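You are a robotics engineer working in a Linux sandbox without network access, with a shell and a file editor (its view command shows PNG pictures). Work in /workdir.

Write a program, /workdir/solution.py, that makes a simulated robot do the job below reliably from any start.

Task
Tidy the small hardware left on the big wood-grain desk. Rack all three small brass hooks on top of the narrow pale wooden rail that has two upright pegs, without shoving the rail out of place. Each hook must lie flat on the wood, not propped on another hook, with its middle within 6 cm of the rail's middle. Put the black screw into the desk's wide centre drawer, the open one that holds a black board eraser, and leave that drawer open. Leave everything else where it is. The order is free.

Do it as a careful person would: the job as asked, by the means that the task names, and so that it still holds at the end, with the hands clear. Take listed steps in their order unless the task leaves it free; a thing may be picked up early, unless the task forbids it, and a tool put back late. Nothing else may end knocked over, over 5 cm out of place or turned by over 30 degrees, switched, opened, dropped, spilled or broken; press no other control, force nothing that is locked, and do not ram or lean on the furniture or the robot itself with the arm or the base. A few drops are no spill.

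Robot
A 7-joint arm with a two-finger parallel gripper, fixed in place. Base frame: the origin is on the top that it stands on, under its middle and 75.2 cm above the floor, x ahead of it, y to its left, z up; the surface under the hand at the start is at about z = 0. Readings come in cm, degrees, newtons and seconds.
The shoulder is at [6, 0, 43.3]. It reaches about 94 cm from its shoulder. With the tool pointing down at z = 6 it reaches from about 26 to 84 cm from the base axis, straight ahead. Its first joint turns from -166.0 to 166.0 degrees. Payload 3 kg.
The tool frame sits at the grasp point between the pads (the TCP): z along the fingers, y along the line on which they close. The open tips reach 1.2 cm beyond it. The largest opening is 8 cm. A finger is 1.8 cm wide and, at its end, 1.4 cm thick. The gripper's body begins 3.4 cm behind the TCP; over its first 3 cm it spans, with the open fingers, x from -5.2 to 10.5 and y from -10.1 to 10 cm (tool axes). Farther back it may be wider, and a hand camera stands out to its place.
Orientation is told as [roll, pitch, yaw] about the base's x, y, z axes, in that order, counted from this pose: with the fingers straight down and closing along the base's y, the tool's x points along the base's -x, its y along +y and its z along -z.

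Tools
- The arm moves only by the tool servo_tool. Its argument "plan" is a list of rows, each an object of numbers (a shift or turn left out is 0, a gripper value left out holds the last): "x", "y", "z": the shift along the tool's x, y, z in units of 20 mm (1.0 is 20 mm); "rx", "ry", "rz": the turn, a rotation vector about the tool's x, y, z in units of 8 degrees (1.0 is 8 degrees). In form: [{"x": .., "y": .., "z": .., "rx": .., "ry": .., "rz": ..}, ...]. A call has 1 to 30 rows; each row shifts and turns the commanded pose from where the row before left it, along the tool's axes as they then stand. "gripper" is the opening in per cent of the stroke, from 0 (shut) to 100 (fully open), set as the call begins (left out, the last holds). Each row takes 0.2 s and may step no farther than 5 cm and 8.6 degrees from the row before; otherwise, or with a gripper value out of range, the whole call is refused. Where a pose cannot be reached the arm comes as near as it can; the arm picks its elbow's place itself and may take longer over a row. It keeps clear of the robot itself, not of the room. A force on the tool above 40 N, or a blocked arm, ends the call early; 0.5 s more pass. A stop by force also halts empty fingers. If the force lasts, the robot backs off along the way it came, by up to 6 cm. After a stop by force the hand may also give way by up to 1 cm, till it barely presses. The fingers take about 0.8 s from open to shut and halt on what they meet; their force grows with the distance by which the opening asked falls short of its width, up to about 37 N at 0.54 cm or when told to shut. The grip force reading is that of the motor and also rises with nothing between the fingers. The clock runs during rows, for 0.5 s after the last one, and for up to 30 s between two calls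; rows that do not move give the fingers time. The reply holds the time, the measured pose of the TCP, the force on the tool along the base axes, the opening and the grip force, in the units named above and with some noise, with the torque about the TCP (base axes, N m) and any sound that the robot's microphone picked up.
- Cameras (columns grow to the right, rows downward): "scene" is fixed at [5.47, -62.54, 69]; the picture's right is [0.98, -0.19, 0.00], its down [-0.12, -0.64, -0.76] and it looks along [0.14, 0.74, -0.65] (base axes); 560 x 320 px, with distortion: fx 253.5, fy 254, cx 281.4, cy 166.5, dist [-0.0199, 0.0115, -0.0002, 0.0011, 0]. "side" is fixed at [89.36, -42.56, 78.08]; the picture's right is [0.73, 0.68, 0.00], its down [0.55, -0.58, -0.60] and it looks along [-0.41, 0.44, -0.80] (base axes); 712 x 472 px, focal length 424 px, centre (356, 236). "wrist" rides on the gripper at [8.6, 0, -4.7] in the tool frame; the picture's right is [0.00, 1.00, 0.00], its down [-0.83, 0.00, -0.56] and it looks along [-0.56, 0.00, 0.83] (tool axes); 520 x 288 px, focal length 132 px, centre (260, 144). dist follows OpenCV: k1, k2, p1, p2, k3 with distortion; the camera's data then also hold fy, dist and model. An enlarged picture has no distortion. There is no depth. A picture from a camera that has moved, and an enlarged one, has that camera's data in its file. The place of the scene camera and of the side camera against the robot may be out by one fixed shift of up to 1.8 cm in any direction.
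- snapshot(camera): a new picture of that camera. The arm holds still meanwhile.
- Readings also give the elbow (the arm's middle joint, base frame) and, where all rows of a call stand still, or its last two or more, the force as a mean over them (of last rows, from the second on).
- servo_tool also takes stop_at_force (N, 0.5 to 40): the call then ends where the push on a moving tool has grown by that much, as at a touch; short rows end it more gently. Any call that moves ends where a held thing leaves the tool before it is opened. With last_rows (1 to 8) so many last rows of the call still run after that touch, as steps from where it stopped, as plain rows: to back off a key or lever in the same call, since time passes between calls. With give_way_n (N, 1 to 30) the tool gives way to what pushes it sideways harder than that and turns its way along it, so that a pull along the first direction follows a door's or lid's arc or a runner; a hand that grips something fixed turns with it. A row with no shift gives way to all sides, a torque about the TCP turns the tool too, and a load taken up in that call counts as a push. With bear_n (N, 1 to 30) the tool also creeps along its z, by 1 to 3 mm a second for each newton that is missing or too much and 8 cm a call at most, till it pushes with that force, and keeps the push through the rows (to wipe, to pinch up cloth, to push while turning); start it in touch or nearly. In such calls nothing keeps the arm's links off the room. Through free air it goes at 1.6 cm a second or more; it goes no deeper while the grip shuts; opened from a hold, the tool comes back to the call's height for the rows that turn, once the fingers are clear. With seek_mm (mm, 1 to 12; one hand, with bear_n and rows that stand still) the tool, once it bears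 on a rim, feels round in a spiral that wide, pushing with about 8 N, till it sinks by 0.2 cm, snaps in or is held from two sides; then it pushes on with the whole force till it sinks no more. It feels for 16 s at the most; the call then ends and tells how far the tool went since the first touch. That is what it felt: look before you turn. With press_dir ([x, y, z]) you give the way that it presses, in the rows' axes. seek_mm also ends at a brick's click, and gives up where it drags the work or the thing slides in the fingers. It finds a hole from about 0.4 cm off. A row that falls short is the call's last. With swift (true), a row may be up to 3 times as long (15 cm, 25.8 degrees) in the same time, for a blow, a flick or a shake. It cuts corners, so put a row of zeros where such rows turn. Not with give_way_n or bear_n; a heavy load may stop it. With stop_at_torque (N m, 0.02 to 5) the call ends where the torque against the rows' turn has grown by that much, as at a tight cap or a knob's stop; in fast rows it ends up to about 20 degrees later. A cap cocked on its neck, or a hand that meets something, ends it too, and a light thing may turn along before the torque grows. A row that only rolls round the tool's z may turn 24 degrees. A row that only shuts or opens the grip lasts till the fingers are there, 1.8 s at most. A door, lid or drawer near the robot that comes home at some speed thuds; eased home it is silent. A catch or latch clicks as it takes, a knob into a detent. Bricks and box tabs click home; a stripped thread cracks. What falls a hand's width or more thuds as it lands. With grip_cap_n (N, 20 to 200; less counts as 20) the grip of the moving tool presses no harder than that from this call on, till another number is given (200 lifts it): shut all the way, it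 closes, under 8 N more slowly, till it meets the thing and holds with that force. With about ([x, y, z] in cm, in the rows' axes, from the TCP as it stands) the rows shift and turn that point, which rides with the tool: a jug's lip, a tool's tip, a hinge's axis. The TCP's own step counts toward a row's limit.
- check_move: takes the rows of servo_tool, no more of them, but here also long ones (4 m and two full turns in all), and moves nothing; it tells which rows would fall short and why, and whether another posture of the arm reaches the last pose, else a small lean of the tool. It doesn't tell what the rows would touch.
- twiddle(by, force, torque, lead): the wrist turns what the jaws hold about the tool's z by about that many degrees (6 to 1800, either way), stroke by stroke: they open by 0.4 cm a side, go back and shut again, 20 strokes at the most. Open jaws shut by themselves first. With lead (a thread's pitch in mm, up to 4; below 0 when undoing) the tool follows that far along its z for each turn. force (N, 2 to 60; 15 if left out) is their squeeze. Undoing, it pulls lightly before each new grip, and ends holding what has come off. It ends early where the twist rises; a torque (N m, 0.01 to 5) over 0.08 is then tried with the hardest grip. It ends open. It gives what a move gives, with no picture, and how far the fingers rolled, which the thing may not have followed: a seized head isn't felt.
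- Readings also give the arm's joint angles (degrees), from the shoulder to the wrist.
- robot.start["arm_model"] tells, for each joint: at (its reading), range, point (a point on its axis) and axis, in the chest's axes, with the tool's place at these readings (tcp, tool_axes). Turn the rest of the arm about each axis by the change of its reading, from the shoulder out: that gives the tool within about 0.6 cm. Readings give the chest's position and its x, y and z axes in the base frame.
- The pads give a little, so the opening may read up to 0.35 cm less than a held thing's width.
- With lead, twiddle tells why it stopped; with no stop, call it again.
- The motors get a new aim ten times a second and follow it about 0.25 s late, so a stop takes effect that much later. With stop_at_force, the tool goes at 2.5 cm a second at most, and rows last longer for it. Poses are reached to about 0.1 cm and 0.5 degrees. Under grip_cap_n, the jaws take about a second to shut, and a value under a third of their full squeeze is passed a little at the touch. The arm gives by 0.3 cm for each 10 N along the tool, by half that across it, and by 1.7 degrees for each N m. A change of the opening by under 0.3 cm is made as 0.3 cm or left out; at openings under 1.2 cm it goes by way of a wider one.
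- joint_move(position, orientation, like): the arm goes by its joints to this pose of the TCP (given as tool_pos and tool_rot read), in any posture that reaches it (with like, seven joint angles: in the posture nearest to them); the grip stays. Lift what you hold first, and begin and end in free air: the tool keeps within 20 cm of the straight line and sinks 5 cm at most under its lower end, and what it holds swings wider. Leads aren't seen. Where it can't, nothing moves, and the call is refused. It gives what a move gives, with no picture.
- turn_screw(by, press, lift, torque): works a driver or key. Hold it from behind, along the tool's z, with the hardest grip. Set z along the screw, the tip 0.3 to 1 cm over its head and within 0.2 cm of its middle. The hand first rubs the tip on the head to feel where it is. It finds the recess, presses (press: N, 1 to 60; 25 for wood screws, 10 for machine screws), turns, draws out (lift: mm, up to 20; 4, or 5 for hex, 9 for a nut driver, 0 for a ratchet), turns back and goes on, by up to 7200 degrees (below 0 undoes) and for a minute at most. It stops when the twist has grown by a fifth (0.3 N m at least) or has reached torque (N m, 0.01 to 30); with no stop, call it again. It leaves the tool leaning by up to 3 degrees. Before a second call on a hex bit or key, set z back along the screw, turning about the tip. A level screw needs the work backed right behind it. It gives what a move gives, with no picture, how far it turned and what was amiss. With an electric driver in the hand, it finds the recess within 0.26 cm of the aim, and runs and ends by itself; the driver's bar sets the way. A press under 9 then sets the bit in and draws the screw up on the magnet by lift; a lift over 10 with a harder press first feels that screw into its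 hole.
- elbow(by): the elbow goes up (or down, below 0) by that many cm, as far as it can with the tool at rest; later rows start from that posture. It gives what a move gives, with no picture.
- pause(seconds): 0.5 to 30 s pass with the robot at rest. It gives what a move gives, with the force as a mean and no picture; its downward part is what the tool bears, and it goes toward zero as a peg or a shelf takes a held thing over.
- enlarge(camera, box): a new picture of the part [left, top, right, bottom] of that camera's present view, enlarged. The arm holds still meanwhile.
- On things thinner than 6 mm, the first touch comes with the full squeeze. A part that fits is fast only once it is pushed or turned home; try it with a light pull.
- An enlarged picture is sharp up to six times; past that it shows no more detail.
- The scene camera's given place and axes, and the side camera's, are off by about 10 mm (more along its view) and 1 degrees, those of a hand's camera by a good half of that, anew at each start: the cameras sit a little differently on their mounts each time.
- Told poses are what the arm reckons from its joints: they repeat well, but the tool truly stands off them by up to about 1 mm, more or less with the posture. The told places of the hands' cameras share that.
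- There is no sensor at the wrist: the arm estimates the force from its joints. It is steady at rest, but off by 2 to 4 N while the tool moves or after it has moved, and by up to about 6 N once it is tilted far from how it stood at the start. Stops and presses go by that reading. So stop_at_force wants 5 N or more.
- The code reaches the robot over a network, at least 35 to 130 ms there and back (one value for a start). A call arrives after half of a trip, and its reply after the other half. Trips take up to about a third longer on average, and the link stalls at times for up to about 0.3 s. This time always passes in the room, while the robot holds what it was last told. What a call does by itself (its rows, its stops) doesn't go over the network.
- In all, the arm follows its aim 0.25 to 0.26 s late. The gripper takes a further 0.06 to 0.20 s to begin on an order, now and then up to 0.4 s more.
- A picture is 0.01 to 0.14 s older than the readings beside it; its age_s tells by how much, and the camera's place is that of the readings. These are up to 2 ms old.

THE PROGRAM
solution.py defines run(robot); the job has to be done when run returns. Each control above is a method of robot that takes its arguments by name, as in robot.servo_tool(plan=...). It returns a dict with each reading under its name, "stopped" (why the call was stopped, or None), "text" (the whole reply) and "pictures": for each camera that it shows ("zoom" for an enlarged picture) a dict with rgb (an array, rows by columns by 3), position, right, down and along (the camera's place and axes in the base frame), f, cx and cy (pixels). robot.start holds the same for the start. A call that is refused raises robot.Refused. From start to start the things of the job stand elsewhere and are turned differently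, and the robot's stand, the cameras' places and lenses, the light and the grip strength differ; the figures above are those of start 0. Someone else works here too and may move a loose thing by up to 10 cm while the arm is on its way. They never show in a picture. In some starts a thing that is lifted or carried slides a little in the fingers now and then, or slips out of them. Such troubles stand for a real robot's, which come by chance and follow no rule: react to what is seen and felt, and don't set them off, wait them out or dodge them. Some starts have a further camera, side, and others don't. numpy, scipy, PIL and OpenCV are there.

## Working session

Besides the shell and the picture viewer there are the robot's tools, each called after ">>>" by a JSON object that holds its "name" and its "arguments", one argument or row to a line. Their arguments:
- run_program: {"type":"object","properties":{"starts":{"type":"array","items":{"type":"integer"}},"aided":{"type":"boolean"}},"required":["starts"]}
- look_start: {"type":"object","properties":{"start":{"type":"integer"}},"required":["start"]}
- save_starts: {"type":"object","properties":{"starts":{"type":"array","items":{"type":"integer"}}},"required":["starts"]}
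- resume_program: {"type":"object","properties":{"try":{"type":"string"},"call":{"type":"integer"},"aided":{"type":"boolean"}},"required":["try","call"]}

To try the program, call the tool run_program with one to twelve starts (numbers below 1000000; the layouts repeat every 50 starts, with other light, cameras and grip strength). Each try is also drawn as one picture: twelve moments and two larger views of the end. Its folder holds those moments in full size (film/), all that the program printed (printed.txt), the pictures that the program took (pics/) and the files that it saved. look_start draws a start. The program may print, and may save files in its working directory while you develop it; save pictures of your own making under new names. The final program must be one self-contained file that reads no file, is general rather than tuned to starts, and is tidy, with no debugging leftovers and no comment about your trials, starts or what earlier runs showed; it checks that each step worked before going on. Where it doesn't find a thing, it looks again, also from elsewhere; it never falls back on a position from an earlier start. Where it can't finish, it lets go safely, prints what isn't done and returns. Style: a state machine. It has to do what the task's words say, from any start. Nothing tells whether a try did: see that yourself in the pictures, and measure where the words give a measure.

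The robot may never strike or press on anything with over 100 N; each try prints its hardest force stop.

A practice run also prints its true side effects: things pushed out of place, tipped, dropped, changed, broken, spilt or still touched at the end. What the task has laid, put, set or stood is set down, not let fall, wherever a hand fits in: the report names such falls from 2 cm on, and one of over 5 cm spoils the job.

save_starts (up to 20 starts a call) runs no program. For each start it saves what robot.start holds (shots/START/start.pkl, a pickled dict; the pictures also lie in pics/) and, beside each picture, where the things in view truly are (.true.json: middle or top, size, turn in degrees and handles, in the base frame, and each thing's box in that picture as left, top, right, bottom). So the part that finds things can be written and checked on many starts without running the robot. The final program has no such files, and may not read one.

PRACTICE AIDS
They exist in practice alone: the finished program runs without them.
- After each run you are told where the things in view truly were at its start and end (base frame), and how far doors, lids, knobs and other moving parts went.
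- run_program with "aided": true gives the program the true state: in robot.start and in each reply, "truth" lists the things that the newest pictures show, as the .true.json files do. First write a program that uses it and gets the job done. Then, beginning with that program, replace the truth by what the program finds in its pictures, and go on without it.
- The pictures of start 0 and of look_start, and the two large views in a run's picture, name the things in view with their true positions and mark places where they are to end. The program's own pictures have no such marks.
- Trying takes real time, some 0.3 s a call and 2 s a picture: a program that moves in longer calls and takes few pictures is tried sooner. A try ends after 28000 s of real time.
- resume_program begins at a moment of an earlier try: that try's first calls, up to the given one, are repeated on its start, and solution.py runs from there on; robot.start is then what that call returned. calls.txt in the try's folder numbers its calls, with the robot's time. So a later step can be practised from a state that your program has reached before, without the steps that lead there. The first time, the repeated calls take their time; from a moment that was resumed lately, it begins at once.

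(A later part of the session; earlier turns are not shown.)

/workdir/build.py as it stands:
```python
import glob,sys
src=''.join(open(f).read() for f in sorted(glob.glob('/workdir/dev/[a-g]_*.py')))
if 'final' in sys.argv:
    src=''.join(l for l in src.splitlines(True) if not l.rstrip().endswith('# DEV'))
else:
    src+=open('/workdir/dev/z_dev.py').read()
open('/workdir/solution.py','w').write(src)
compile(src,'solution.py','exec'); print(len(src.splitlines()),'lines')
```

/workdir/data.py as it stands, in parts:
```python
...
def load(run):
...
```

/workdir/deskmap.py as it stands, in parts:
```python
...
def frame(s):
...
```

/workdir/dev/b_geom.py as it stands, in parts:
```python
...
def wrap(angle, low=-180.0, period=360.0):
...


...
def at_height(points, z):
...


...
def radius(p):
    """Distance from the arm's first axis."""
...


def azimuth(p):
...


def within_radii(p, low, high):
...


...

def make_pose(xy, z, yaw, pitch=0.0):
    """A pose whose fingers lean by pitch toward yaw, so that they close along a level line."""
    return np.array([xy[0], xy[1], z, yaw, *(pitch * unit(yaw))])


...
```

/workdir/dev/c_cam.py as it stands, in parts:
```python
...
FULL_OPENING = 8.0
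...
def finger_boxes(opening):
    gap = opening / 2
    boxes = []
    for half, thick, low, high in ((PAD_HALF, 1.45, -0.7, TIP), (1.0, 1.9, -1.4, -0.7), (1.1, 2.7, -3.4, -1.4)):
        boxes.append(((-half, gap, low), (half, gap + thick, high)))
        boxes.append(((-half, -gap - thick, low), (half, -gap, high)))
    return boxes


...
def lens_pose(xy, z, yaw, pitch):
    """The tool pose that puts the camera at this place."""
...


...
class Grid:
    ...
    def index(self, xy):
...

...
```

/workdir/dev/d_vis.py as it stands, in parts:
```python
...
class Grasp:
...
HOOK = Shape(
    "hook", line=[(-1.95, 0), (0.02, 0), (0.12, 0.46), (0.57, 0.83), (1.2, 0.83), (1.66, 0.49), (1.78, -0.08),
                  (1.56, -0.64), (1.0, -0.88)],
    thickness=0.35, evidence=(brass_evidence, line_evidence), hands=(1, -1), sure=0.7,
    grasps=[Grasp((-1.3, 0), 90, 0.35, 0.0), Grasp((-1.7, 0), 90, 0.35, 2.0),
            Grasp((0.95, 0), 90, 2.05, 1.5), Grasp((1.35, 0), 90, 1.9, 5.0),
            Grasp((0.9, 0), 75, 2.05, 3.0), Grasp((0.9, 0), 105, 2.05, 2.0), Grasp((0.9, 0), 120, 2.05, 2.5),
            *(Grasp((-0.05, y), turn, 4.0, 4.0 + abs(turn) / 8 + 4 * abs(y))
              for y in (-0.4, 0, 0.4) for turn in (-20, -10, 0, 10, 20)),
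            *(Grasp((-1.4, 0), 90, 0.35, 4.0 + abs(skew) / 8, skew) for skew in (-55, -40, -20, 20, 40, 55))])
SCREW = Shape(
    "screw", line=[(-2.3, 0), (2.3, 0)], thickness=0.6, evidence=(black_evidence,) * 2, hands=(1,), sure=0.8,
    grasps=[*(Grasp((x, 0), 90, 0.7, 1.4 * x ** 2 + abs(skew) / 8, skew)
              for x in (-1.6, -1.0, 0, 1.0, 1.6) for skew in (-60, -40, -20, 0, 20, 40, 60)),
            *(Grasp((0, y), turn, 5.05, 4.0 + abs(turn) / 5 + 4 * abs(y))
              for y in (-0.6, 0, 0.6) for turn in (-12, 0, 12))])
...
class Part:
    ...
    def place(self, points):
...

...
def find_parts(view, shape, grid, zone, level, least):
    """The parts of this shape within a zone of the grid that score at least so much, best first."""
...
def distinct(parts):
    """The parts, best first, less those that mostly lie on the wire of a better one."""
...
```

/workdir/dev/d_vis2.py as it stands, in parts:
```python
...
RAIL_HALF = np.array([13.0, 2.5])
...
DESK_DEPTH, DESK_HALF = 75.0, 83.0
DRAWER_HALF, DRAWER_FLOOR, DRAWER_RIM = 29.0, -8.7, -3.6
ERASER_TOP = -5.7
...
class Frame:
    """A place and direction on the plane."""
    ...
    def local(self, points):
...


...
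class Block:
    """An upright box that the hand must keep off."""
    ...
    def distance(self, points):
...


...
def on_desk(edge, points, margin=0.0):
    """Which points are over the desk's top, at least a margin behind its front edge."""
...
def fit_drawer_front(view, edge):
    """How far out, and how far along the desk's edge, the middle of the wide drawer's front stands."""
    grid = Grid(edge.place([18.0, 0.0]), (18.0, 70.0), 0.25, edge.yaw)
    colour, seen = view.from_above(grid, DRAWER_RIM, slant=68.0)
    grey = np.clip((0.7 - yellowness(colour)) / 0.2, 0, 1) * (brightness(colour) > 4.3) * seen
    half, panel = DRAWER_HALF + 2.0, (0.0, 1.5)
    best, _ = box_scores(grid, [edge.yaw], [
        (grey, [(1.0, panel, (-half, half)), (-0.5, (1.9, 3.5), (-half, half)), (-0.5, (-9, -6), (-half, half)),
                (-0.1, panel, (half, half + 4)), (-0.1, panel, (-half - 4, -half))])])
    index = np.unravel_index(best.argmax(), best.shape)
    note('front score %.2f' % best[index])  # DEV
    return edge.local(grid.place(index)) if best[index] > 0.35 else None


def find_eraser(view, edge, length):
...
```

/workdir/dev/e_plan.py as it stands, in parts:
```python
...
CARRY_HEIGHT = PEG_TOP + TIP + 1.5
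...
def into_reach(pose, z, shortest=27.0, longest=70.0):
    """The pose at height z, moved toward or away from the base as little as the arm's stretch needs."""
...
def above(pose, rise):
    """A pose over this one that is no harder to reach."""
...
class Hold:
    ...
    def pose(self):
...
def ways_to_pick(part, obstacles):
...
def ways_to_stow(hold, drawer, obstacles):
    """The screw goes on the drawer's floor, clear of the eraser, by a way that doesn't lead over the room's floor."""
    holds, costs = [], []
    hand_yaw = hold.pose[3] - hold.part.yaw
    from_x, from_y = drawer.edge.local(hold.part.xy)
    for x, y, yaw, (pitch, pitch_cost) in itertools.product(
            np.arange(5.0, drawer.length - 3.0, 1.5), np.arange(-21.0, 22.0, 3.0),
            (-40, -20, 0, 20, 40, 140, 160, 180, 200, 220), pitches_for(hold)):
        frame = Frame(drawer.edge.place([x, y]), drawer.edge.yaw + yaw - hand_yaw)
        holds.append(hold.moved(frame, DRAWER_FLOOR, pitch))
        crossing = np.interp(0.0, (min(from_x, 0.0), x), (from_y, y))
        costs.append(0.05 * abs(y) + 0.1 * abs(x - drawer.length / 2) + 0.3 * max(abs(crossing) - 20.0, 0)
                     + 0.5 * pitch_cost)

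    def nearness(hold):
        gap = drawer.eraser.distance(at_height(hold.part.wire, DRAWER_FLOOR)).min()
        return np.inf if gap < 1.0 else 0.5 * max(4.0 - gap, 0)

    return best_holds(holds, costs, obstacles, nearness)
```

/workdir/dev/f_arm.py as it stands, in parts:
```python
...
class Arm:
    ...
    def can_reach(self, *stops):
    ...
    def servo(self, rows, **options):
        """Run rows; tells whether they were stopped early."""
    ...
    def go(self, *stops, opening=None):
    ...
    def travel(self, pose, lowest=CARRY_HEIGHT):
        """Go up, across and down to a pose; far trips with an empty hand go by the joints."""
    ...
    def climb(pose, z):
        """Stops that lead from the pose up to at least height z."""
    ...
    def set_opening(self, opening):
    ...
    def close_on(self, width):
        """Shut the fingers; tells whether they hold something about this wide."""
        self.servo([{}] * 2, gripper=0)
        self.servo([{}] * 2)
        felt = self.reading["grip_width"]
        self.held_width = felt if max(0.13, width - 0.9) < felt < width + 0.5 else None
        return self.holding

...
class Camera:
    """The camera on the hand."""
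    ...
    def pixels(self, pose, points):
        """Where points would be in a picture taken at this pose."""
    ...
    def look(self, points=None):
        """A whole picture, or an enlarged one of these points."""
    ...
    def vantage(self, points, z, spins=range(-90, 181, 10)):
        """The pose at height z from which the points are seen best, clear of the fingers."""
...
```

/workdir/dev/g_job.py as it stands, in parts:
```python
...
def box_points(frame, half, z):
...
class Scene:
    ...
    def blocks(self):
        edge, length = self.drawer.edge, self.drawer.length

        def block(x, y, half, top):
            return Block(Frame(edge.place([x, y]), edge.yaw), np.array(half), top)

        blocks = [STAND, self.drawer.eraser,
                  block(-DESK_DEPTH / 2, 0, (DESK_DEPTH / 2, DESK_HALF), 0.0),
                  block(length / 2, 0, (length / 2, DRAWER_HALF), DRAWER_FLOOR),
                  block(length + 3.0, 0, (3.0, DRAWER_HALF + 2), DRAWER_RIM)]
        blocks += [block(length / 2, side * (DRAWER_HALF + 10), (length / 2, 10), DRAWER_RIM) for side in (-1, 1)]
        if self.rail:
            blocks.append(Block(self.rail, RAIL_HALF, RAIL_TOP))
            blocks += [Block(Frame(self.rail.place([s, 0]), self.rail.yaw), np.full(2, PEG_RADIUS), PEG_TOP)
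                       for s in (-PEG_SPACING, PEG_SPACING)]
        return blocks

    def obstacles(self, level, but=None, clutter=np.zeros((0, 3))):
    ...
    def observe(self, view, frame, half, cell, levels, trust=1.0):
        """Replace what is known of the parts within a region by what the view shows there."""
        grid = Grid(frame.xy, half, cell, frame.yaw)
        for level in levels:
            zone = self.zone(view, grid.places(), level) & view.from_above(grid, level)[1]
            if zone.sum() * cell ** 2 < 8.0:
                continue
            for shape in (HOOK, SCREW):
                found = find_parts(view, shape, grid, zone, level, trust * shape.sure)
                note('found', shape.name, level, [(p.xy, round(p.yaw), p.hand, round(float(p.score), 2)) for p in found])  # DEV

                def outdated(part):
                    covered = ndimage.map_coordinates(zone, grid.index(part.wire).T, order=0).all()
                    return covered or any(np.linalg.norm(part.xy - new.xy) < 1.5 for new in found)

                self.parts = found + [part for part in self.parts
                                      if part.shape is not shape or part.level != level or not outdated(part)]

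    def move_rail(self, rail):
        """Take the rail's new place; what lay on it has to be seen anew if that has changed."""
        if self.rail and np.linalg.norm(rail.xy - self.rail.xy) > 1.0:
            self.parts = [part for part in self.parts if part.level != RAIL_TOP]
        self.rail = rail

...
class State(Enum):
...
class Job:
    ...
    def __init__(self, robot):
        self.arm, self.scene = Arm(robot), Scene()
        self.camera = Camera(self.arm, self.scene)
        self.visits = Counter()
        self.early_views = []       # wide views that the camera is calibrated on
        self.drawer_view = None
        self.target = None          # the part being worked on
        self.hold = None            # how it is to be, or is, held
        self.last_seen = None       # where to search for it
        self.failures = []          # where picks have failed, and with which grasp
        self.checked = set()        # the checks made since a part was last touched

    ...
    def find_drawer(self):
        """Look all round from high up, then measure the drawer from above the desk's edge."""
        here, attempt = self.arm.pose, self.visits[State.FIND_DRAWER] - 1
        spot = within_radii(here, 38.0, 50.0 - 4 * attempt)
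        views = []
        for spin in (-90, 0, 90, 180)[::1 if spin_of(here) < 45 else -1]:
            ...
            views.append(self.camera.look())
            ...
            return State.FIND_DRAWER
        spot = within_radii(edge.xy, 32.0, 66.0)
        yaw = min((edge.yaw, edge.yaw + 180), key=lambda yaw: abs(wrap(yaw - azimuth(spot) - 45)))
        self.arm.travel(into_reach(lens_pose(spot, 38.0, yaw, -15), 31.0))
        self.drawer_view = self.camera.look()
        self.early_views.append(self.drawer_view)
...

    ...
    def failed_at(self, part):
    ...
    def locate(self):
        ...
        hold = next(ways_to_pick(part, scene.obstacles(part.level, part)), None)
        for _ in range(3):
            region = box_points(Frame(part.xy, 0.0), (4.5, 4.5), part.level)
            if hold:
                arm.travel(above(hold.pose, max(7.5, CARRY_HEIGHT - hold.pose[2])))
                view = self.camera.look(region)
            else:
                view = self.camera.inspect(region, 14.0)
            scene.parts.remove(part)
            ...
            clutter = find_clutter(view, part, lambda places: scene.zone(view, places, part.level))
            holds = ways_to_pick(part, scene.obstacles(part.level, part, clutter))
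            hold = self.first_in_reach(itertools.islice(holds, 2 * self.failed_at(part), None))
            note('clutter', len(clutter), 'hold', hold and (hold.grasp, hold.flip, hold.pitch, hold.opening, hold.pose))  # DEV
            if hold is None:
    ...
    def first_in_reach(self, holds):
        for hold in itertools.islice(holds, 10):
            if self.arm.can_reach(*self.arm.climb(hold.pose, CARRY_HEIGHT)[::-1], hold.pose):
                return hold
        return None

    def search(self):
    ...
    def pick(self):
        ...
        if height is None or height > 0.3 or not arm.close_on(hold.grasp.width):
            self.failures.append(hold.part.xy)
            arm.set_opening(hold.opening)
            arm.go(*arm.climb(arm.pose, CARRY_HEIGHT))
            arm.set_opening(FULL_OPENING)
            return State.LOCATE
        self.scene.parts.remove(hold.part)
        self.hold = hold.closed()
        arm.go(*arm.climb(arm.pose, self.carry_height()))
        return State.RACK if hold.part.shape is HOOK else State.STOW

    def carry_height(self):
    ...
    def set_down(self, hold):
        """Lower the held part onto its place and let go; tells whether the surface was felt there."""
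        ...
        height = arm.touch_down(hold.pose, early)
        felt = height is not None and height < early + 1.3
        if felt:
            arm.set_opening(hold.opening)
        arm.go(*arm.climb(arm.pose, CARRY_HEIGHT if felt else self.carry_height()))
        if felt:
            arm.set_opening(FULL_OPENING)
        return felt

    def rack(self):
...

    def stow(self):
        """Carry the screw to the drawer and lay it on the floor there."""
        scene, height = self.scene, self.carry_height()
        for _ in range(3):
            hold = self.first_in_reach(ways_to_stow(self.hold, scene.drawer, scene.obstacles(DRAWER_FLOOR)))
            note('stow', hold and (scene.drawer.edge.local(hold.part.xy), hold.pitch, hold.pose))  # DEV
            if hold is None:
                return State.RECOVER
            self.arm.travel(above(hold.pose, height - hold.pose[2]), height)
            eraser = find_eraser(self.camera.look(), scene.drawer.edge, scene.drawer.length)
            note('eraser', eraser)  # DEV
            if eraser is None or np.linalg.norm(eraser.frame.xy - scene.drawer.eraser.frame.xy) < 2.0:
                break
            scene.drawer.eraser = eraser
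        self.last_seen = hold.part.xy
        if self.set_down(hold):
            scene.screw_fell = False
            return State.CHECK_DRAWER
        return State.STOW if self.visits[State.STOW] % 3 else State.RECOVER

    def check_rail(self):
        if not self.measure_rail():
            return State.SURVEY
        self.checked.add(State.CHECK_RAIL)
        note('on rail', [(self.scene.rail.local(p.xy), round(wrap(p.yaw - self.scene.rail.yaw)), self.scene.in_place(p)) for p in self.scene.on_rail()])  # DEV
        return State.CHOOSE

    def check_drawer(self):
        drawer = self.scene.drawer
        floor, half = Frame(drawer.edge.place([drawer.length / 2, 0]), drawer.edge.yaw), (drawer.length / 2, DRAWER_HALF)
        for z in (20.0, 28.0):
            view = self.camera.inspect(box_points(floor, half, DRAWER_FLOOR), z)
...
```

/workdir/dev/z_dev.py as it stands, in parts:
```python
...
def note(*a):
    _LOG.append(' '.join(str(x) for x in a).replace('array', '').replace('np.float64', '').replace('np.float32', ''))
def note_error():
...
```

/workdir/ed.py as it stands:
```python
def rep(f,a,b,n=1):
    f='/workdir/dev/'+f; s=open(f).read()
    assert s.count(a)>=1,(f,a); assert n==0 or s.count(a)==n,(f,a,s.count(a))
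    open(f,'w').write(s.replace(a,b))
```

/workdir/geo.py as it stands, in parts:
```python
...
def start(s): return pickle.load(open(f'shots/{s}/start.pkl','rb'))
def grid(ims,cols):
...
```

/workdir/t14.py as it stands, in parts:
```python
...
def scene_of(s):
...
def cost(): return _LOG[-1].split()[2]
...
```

```bash
cd /workdir; grep -n "^clutter" runs/008_start0/log.txt | cut -c1-200; n=$(grep -n "^clutter" runs/008_start0/log.txt | sed -n 4p | cut -d: -f1); sed -n "$((n-4)),$((n+14))p" runs/008_start0/log.txt | cut -c1-170; tail -14 runs/008_start0/log.txt | cut -c1-200; grep -n "limit at" runs/008_start0/log.txt | cut -c1-200
```

```text
160:clutter 0 hold (Grasp(point=(0, 0), closing=90, width=0.7, cost=7.5, skew=60), 180, 0, (6.383716857408418), ([ 34.98,  12.6 ,   1.25, 348.52,   0.  ,  -0.  ]))
198:clutter 0 hold (Grasp(point=(1.0, 0), closing=90, width=0.7, cost=6.4, skew=-40), 0, 0, (4.276939820284695), ([ 35.32,  12.52,   1.25, 128.26,  -0.  ,   0.  ]))
233:clutter 0 hold (Grasp(point=(0, 0.6), closing=12, width=5.05, cost=8.8, skew=0.0), 0, 0, (7.148972992356816), ([35.55, 11.22,  1.25, 48.65,  0.  ,  0.  ]))
271:clutter 0 hold (Grasp(point=(-1.4, 0), closing=90, width=0.35, cost=10.875, skew=55), 0, 0, (7.635152222257067), ([ 49.19,  41.17,   1.25, 425.98,   0.  ,   0.  ]))
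295:clutter 0 hold (Grasp(point=(-1.4, 0), closing=90, width=0.35, cost=10.875, skew=-55), 180, 0, (6.753598191343299), ([ 49.19,  42.07,   1.25, 523.13,  -0.  ,   0.  ]))
305:clutter 0 hold (Grasp(point=(-1.4, 0), closing=90, width=0.35, cost=10.875, skew=-55), 180, 0, (6.753598191343299), ([ 49.15,  42.1 ,   1.25, 523.11,  -0.  ,   0.  ]))
342:clutter 0 hold (Grasp(point=(-1.4, 0), closing=90, width=0.35, cost=9.0, skew=-40), 180, 0, (5.246826468993193), ([ 49.27,  42.01,   1.25, 483.34,  -0.  ,   0.  ]))
379:clutter 0 hold (Grasp(point=(-1.4, 0), closing=90, width=0.35, cost=9.0, skew=40), 180, 0, (3.074740689340719), ([ 49.68,  41.59,   1.25, 523.25,  -0.  ,   0.  ]))
416:clutter 0 hold (Grasp(point=(-0.05, 0.4), closing=20, width=4.0, cost=8.1, skew=0.0), 180, 5, (5.9944480736469865), ([ 50.81,  41.62,   1.32, 453.58,  -0.31,   4.99]))
found hook 0.0 [(([50.56, 41.43]), 371, 1, 1.0)]
found screw 0.0 []
ranked cost 10.9 = 10.9 + 0.0
check [ 49.19  41.17   1.25 425.98   0.     0.  ] d 55.2 spin 22 every row is in reach
clutter 0 hold (Grasp(point=(-1.4, 0), closing=90, width=0.35, cost=10.875, skew=55), 0, 0, (7.635152222257067), ([ 49.19,  41.17,   1.25, 425.98,   0.  ,   0.  ]))
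go [ 49.19  41.17   8.76 425.98   0.     0.  ]
   t288.4 [49.2  41.17  8.79 65.9  -0.01  0.22] w7.59 F [ 2.   0.8 -0.8] q [ 43  42   1 113   0  24 -22] {'gripper': (95.43940277821333)}  
   t291.8 [49.2  41.1   1.78 65.9   0.31 -0.03] w7.59 F [ 0.8  0.9 -1. ] q [ 43  53   0 108  -1  19 -21] {'stop_at_force': 10}  
go [ 49.19  41.17   1.85 425.98   0.     0.  ]
   t292.7 [49.17 41.13  1.9  66.4  -0.18  0.08] w7.59 F [ 0.2  0.4 -1.1] q [ 43  53   1 108  -1  20 -22]   
   t296.4 [49.22 41.2   1.26 65.9  -0.16 -0.37] w7.59 F [ 0.3  0.2 -0.2] q [ 43  54   0 107  -1  20 -21] {'stop_at_force': 5} stopped in row 15: the force on the tool cha
touch True [0.03 0.03 0.01] early 0.00
   t297.5 [49.17 41.22  1.27 66.   -0.35 -0.28] w4.49 F [ 0.3  1.4 -0.6] q [ 43  54   0 107  -1  20 -22] {'gripper': 0} stopped in row 1: the force on the tool passed its
   t298.4 [49.19 41.2   1.27 66.   -0.35 -0.28] w5.20 F [ 1.1  0.9 -0.5] q [ 43  54   0 107  -1  20 -22]   
   t299.4 [49.18 41.2   1.27 66.   -0.25 -0.32] w7.59 F [ 0.7  1.2 -0.4] q [ 43  54   0 107  -1  20 -22] {'gripper': (95.43940277821333)}  
go [49.18 41.2   8.05 66.   -0.25 -0.32]
   t301.0 [49.22 41.19  8.01 66.   -0.25 -0.32] w7.59 F [ 0.6 -0.6 -2.1] q [ 43  44   1 112  -1  25 -21]   
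   t301.9 [49.22 41.2   8.01 66.   -0.25 -0.32] w7.98 F [ 0.7 -0.6 -2. ] q [ 43  44   1 112  -1  25 -21] {'gripper': 100.0}  
ranked cost 11.0 = 11.0 + 0.0
check [ 50.81  41.62   1.32 453.58  -0.31   4.99] d 55.7 spin 51 every row is in reach
clutter 0 hold (Grasp(point=(-0.05, 0.4), closing=20, width=4.0, cost=8.1, skew=0.0), 180, 5, (5.9944480736469865), ([ 50.81,  41.62,   1.32, 453.58,  -0.31,   4.99]))
go [ 50.81  41.62   8.74 453.58  -0.31   4.99]
   t397.8 [50.78 41.62  8.76 93.49  0.    4.91] w5.98 F [ 1.3  0.9 -1.3] q [ 29  45  12 112 -12  22 -44] {'gripper': (74.93060092058734)}  
   t401.1 [50.73 41.62  1.86 93.91 -0.57  5.47] w5.98 F [ 1.2  0.7 -0.5] q [ 30  55  11 106 -14  17 -45] {'stop_at_force': 10}  
go [ 50.81  41.62   1.92 453.58  -0.31   4.99]
   t402.1 [50.8  41.6   1.95 93.41 -0.6   4.97] w5.98 F [ 1.1  1.7 -1.5] q [ 31  55  10 106 -14  18 -44]   
   t405.4 [50.84 41.61  1.33 93.49 -0.09  4.8 ] w5.98 F [0.7 1.  0. ] q [ 31  56  10 105 -14  17 -44] {'stop_at_force': 5} stopped in row 14: the force on the tool changed by as much as was asked; the
touch True [ 0.03 -0.01  0.01] early 0.00
   t406.7 [50.84 41.61  1.33 93.39 -0.08  4.8 ] w3.61 F [ 0.6  1.  -0.3] q [ 31  56  10 105 -14  17 -44] {'gripper': 0}  
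   t407.7 [50.84 41.61  1.33 93.49 -0.09  4.8 ] w3.61 F [ 0.5  1.  -0.2] q [ 31  56  10 105 -14  17 -44]   
go [50.84 41.61  8.14 93.49 -0.09  4.8 ]
   t409.3 [50.84 41.63  8.11 93.49 -0.09  4.8 ] w3.61 F [-0.2  0.7 -3.4] q [ 29  46  12 111 -13  22 -44]   
   t411.5 [50.73 41.62  3.44 93.5  -0.19  4.8 ] w0.00 F [ 1.4  2.5 -0.5] q [ 30  52  11 108 -14  18 -43] {'stop_at_force': 10} stopped in row 7: the held thing left the tool; the commanded pose is now
279:   t297.5 [49.17 41.22  1.27 66.   -0.35 -0.28] w4.49 F [ 0.3  1.4 -0.6] q [ 43  54   0 107  -1  20 -22] {'gripper': 0} stopped in row 1: the force on the tool passed its limit at 40 N (the readin
```

```bash
cd /workdir; python - <<'E'
from ed import rep
rep('d_vis.py','''            *(Grasp((-0.05, y), turn, 4.0, 4.0 + abs(turn) / 8 + 4 * abs(y))
              for y in (-0.4, 0, 0.4) for turn in (-20, -10, 0, 10, 20)),
''','''            *(Grasp((-0.05, y), turn, 4.0, 5.0 + abs(turn) / 3 + 6 * abs(y))
              for y in (-0.4, 0, 0.4) for turn in (-20, -10, 0, 10, 20)),
''')
rep('d_vis.py','Grasp((x, 0), 90, 0.7,','Grasp((x, 0), 90, 0.85,')
rep('c_cam.py','(1.0, 1.9, -1.4, -0.7), (1.1, 2.7, -3.4, -1.4)','(1.0, 2.0, -2.1, -0.7), (1.1, 2.7, -3.4, -2.1)')
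rep('d_vis2.py','DRAWER_HALF, DRAWER_FLOOR, DRAWER_RIM = 29.0, -8.7, -3.6','DRAWER_HALF, DRAWER_FLOOR, DRAWER_SIDE, DRAWER_FRONT = 29.0, -8.7, -4.8, -3.9')
rep('d_vis2.py','grid, DRAWER_RIM, slant','grid, DRAWER_FRONT, slant')
rep('g_job.py','(3.0, DRAWER_HALF + 2), DRAWER_RIM)','(3.0, DRAWER_HALF + 2), DRAWER_FRONT)')
rep('g_job.py','(length / 2, 10), DRAWER_RIM)','(length / 2, 10), DRAWER_SIDE)')
rep('f_arm.py','''        self.servo([{}] * 2, gripper=0)
        self.servo([{}] * 2)
        felt = self.reading["grip_width"]
        self.held_width = felt if max(0.13, width - 0.9) < felt < width + 0.5 else None
''','''        for _ in range(3):
            if not self.servo([dict(z=-0.015), {}], gripper=0):
                break
        self.servo([{}] * 3)
        felt = self.reading["grip_width"]
        self.held_width = felt if max(0.13, width - 0.45) < felt < width + 0.45 else None
''')
E
cat > u6.py <<'E'
from t14 import *
rng=np.random.default_rng(int(sys.argv[2]) if len(sys.argv)>2 else 0)
bad=[];C=[];T=[]
for k in range(120):
    s=k%40; sc=scene_of(s); E=sc.drawer.edge
    if sys.argv[1]=='drawer':
        while True:
            p=Part(SCREW,E.place([rng.uniform(0,19.7),rng.uniform(-18,18) if k%2 else rng.uniform(-29,29)]),rng.uniform(0,180),1,DRAWER_FLOOR); l=E.local(p.wire)
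            if l[:,0].max()<19.25 and np.abs(l[:,1]).max()<28.5 and sc.drawer.eraser.distance(at_height(p.wire,DRAWER_FLOOR)).min()>0.4: break
        info=(s,E.local(p.xy).round(1).tolist(),round(wrap(p.yaw-E.yaw,-90,180)),round(radius(p.xy)))
    else:
        while True:
            p=Part(HOOK,sc.rail.place([rng.uniform(-16,16),rng.uniform(-7,7)]),rng.uniform(0,360),rng.choice([-1,1]),0.0)
            gap=Block(sc.rail,RAIL_HALF,3.).distance(at_height(p.wire,0.)).min()-0.17
            if 0.1<gap<2.5 and on_desk(E,p.wire).all() and 24<radius(p.xy)<80: break
        sc.parts=[]
        info=(s,sc.rail.local(p.xy).round(1).tolist(),round(wrap(p.yaw-sc.rail.yaw)),round(gap,1),round(radius(p.xy)))
    t=time.time(); h=next(ways_to_pick(p,sc.obstacles(p.level,p)),None); T.append(time.time()-t)
    if h is None: bad.append(info)
    else: C.append((float(cost()),h.grasp.closing,h.grasp.skew,h.pitch))
print(len(bad),'of 120 without hold',str(bad).replace('np.float64',''))
print('cost pct',np.percentile([c[0] for c in C],[50,75,90,100]),'time max %.1f'%max(T))
from collections import Counter
print(Counter((c[1],c[2]) for c in C))
E
python u6.py drawer & python u6.py rail; wait
```

```text
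3 of 120 without hold [(2, [7.3, -4.5], -142, (0.7), 53), (5, [-1.6, 4.1], 35, (0.4), 42), (27, [5.9, 4.5], -5, (0.9), 80)]
cost pct [ 3.5   7.9  12.54 33.  ] time max 2.8
Counter({(90, 0.0): 65, (0, 0.0): 20, (120, 0.0): 11, (75, 0.0): 5, (10, 0.0): 4, (20, 0.0): 4, (105, 0.0): 2, (-10, 0.0): 2, (90, 55): 1, (90, -55): 1, (-20, 0.0): 1, (90, -40): 1})
34 of 120 without hold [(1, [0.3, 11.3], -16, 68), (4, [3.5, 21.1], -38, 37), (14, [1.7, 19.3], -83, 34), (18, [3.9, 25.6], -24, 30), (19, [2.1, 4.6], 77, 50), (27, [0.8, 8.4], -24, 42), (28, [0.6, 12.7], -87, 60), (30, [1.3, 19.8], -78, 32), (33, [17.5, -9.9], 67, 82), (34, [5.7, 5.0], 10, 74), (0, [0.2, -7.8], 14, 55), (2, [1.2, -6.9], -58, 39), (5, [17.3, 11.2], -60, 82), (12, [11.4, 5.9], -7, 86), (13, [1.4, -0.0], -46, 63), (14, [14.3, -23.9], 26, 79), (15, [17.2, -1.0], 74, 85), (17, [1.4, -15.5], 66, 67), (21, [1.8, 2.8], 81, 52), (31, [2.2, -3.3], -90, 57), (33, [13.9, 11.6], 42, 90), (34, [16.6, -4.4], 86, 89), (37, [1.5, -0.9], -58, 60), (3, [2.5, 8.1], -85, 43), (4, [3.8, 21.1], -33, 38), (8, [0.5, -19.5], 24, 68), (11, [1.5, -9.1], -32, 63), (12, [3.0, 5.2], -55, 80), (14, [5.0, -24.8], -42, 77), (15, [11.4, -11.1], 86, 84), (16, [2.1, -2.8], -64, 58), (18, [14.3, -24.2], -27, 79), (20, [3.8, 25.8], 74, 30), (33, [4.5, 7.0], -10, 80)]
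cost pct [ 7.75 12.38 16.   21.3 ] time max 6.5
Counter({(90, 0): 27, (0, 0.0): 20, (90, 40): 9, (90, -20): 7, (90, -40): 6, (-12, 0.0): 6, (12, 0.0): 4, (90, 20): 3, (90, -60): 2, (90, 60): 2})
```

```bash
cd /workdir; python - <<'E'
from ed import rep
s=open('dev/g_job.py').read()
a=s.index("            for shape in (HOOK, SCREW):\n                found = find_parts")
b=s.index("    def move_rail")
s=s[:a]+'''            found = distinct([part for shape in (HOOK, SCREW)
                              for part in find_parts(view, shape, grid, zone, level, trust * shape.sure)])
            note('found', level, [(p.shape.name, p.xy, round(p.yaw), p.hand, round(float(p.score), 2)) for p in found])  # DEV

            def outdated(part):
                covered = ndimage.map_coordinates(zone, grid.index(part.wire).T, order=0).all()
                return covered or any(np.linalg.norm(part.xy - new.xy) < 1.5 for new in found)

            self.parts = found + [part for part in self.parts if part.level != level or not outdated(part)]

'''+s[b:]
a=s.index("    def stow(self):")
b=s.index("    def check_rail")
s=s[:a]+'''    def stow(self):
        """Carry the screw to the drawer and lay it on the floor there."""
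        hold = self.hold if self.hold.part.level == DRAWER_FLOOR else self.bring_over_drawer()
        if hold is None:
            return State.RECOVER
        self.last_seen = hold.part.xy
        if self.set_down(hold):
            self.scene.screw_fell = False
            return State.CHECK_DRAWER
        return State.STOW if self.visits[State.STOW] % 3 else State.RECOVER

    def bring_over_drawer(self):
        """Keep over the desk until the place in the drawer is seen to be free; returns the hold there."""
        scene, height = self.scene, self.carry_height()
        drawer = scene.drawer
        for _ in range(3):
            hold = self.first_in_reach(ways_to_stow(self.hold, drawer, scene.obstacles(DRAWER_FLOOR)))
            note('stow', hold and (drawer.edge.local(hold.part.xy), hold.pitch, hold.pose))  # DEV
            if hold is None:
                return None
            brink = np.array([*drawer.edge.place([-4.0, drawer.edge.local(hold.pose)[1]]), *hold.pose[2:]])
            self.arm.travel(into_reach(brink, height), height)
            eraser = find_eraser(self.camera.look(), drawer.edge, drawer.length)
            note('eraser', eraser)  # DEV
            if eraser is None or np.linalg.norm(eraser.frame.xy - drawer.eraser.frame.xy) < 2.0:
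                break
            drawer.eraser = eraser
        self.arm.go(above(hold.pose, height - hold.pose[2]))
        return hold

'''+s[b:]
open('dev/g_job.py','w').write(s)
rep('g_job.py','''        arm.go(*arm.climb(arm.pose, self.carry_height()))
        return State.RACK''','''        fallen_in = hold.part.shape is SCREW and hold.part.level == DRAWER_FLOOR
        arm.go(*arm.climb(arm.pose, arm.pose[2] + 3.0 if fallen_in else self.carry_height()))
        return State.RACK''')
rep('g_job.py','''        spot = within_radii(edge.xy, 32.0, 66.0)
        yaw = min((edge.yaw, edge.yaw + 180), key=lambda yaw: abs(wrap(yaw - azimuth(spot) - 45)))
        self.arm.travel(into_reach(lens_pose(spot, 38.0, yaw, -15), 31.0))
''','''        region = box_points(Frame(edge.place([10.0, 0.0]), edge.yaw), (18.0, 42.0), DRAWER_FRONT)
        self.arm.travel(self.camera.vantage(region, 33.0 + 4 * attempt))
''')
rep('g_job.py','''            holds = ways_to_pick(part, scene.obstacles(part.level, part, clutter))
            hold = self.first_in_reach(itertools.islice(holds, 2 * self.failed_at(part), None))
''','''            hold = self.first_in_reach(ways_to_pick(part, scene.obstacles(part.level, part, clutter)))
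''')
rep('g_job.py','''        for hold in itertools.islice(holds, 10):
            if self.arm.can_reach(*self.arm.climb(hold.pose, CARRY_HEIGHT)[::-1], hold.pose):
                return hold
        return None
''','''        """The best of these holds that the arm can reach and that is unlike those that have failed."""
        fresh = (hold for hold in holds if not any(alike(hold.pose, pose) for pose in self.bad_poses))
        for hold in itertools.islice(fresh, 12):
            if self.arm.can_reach(*self.arm.climb(hold.pose, CARRY_HEIGHT)[::-1], hold.pose):
                return hold
            self.bad_poses.append(hold.pose)
        return None
''')
rep('g_job.py','''        self.failures = []          # where picks have failed, and with which grasp
''','''        self.failures = []          # where parts lay that couldn't be picked
        self.bad_poses = []         # poses that weren't reached, or at which a pick or a setting down failed
''')
rep('g_job.py','''            self.failures.append(hold.part.xy)
            arm.set_opening(hold.opening)
''','''            self.failures.append(hold.part.xy)
            self.bad_poses.append(hold.pose)
            arm.set_opening(hold.opening)
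''')
rep('g_job.py','''        if felt:
            arm.set_opening(hold.opening)
        arm.go(*arm.climb(arm.pose, CARRY_HEIGHT if felt else self.carry_height()))
        if felt:
            arm.set_opening(FULL_OPENING)
        return felt
''','''        if not felt:
            self.bad_poses.append(hold.pose)
            arm.go(*arm.climb(arm.pose, self.carry_height()))
            return False
        self.release(hold.opening)
        return True

    def release(self, opening):
        """Open only so far, rise clear, then open fully."""
        self.arm.set_opening(opening)
        self.arm.go(*self.arm.climb(self.arm.pose, CARRY_HEIGHT))
        self.arm.set_opening(FULL_OPENING)
''')
rep('g_job.py','''        felt = height is not None and height < early + 1.3
        if not felt:
''','''        if height is None or height > early + 1.3:
''')
rep('g_job.py','''            arm.set_opening(hold.opening)
            arm.go(*arm.climb(arm.pose, CARRY_HEIGHT))
            arm.set_opening(FULL_OPENING)
            return State.LOCATE
''','''            self.release(hold.opening)
            return State.LOCATE
''')
rep('g_job.py','''            arm.set_opening(hold.opening)
            arm.go(*arm.climb(arm.pose, CARRY_HEIGHT))
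        self.last_seen''','''            self.release(hold.opening)
        self.last_seen''')
rep('b_geom.py','''def make_pose(''','''def alike(first, second):
    """Whether two poses are much the same."""
    return (np.linalg.norm(first[:3] - second[:3]) < 0.8 and abs(wrap(first[3] - second[3])) < 8
            and np.linalg.norm(first[4:] - second[4:]) < 4)


def make_pose(''')
rep('e_plan.py','''    """The screw goes on the drawer's floor, clear of the eraser, by a way that doesn't lead over the room's floor."""''','''    """The screw goes on the drawer's floor, near the middle and clear of the eraser."""''')
rep('e_plan.py','''    from_x, from_y = drawer.edge.local(hold.part.xy)
''','')
rep('e_plan.py','''        crossing = np.interp(0.0, (min(from_x, 0.0), x), (from_y, y))
        costs.append(0.05 * abs(y) + 0.1 * abs(x - drawer.length / 2) + 0.3 * max(abs(crossing) - 20.0, 0)
                     + 0.5 * pitch_cost)
''','''        costs.append(0.05 * abs(y) + 0.1 * abs(x - drawer.length / 2) + 0.5 * pitch_cost)
''')
E
python build.py; python - <<'E'
from t14 import *
# drawer vantage check on all layouts
class A: pass
import pickle
for s in range(40):
    sc=scene_of(s); st=pickle.load(open(f'shots/{s}/start.pkl','rb')); r=A(); r.start=st
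    cam=Camera(Arm(r),sc); E=sc.drawer.edge
    reg=box_points(Frame(E.place([10.,0]),E.yaw),(18.,42.),DRAWER_FRONT); p=cam.vantage(reg,33.)
    px=cam.pixels(p,box_points(Frame(E.place([12.,0]),E.yaw),(12.,33.),DRAWER_FRONT))
    print(s,'%.0f'%wrap(p[3]-E.yaw),px.min(0).round().astype(int),px.max(0).round().astype(int),end=' | ' if s%4<3 else '\n')
E
```

```text
1577 lines
0 0 [145  61] [374 141] | 1 -179 [141  43] [378 131] | 2 5 [145  50] [374 148] | 3 3 [145  55] [374 145]
4 -0 [145  61] [374 141] | 5 175 [140  33] [376 137] | 6 -1 [145  59] [374 142] | 7 1 [145  58] [374 143]
8 3 [145  55] [374 145] | 9 -2 [145  56] [374 144] | 10 -6 [145  48] [373 149] | 11 -0 [145  61] [374 141]
12 -177 [142  37] [379 134] | 13 175 [140  33] [376 137] | 14 2 [145  56] [374 144] | 15 4 [134  49] [381 142]
16 -0 [145  61] [374 141] | 17 -3 [145  54] [374 145] | 18 -3 [145  54] [374 145] | 19 1 [145  58] [374 143]
20 3 [145  55] [374 145] | 21 -0 [145  61] [374 141] | 22 -5 [145  49] [373 149] | 23 2 [145  56] [374 144]
24 -1 [145  59] [374 142] | 25 -0 [145  60] [374 141] | 26 -0 [145  61] [374 141] | 27 3 [145  55] [374 145]
28 2 [134  54] [383 140] | 29 -0 [145  61] [374 141] | 30 -6 [145  48] [373 149] | 31 2 [145  56] [374 144]
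32 -0 [145  61] [374 141] | 33 175 [140  32] [376 138] | 34 -2 [136  57] [381 141] | 35 -2 [145  56] [374 144]
36 177 [140  38] [377 134] | 37 -2 [145  56] [374 144] | 38 3 [134  53] [382 140] | 39 -3 [145  54] [374 146]
```

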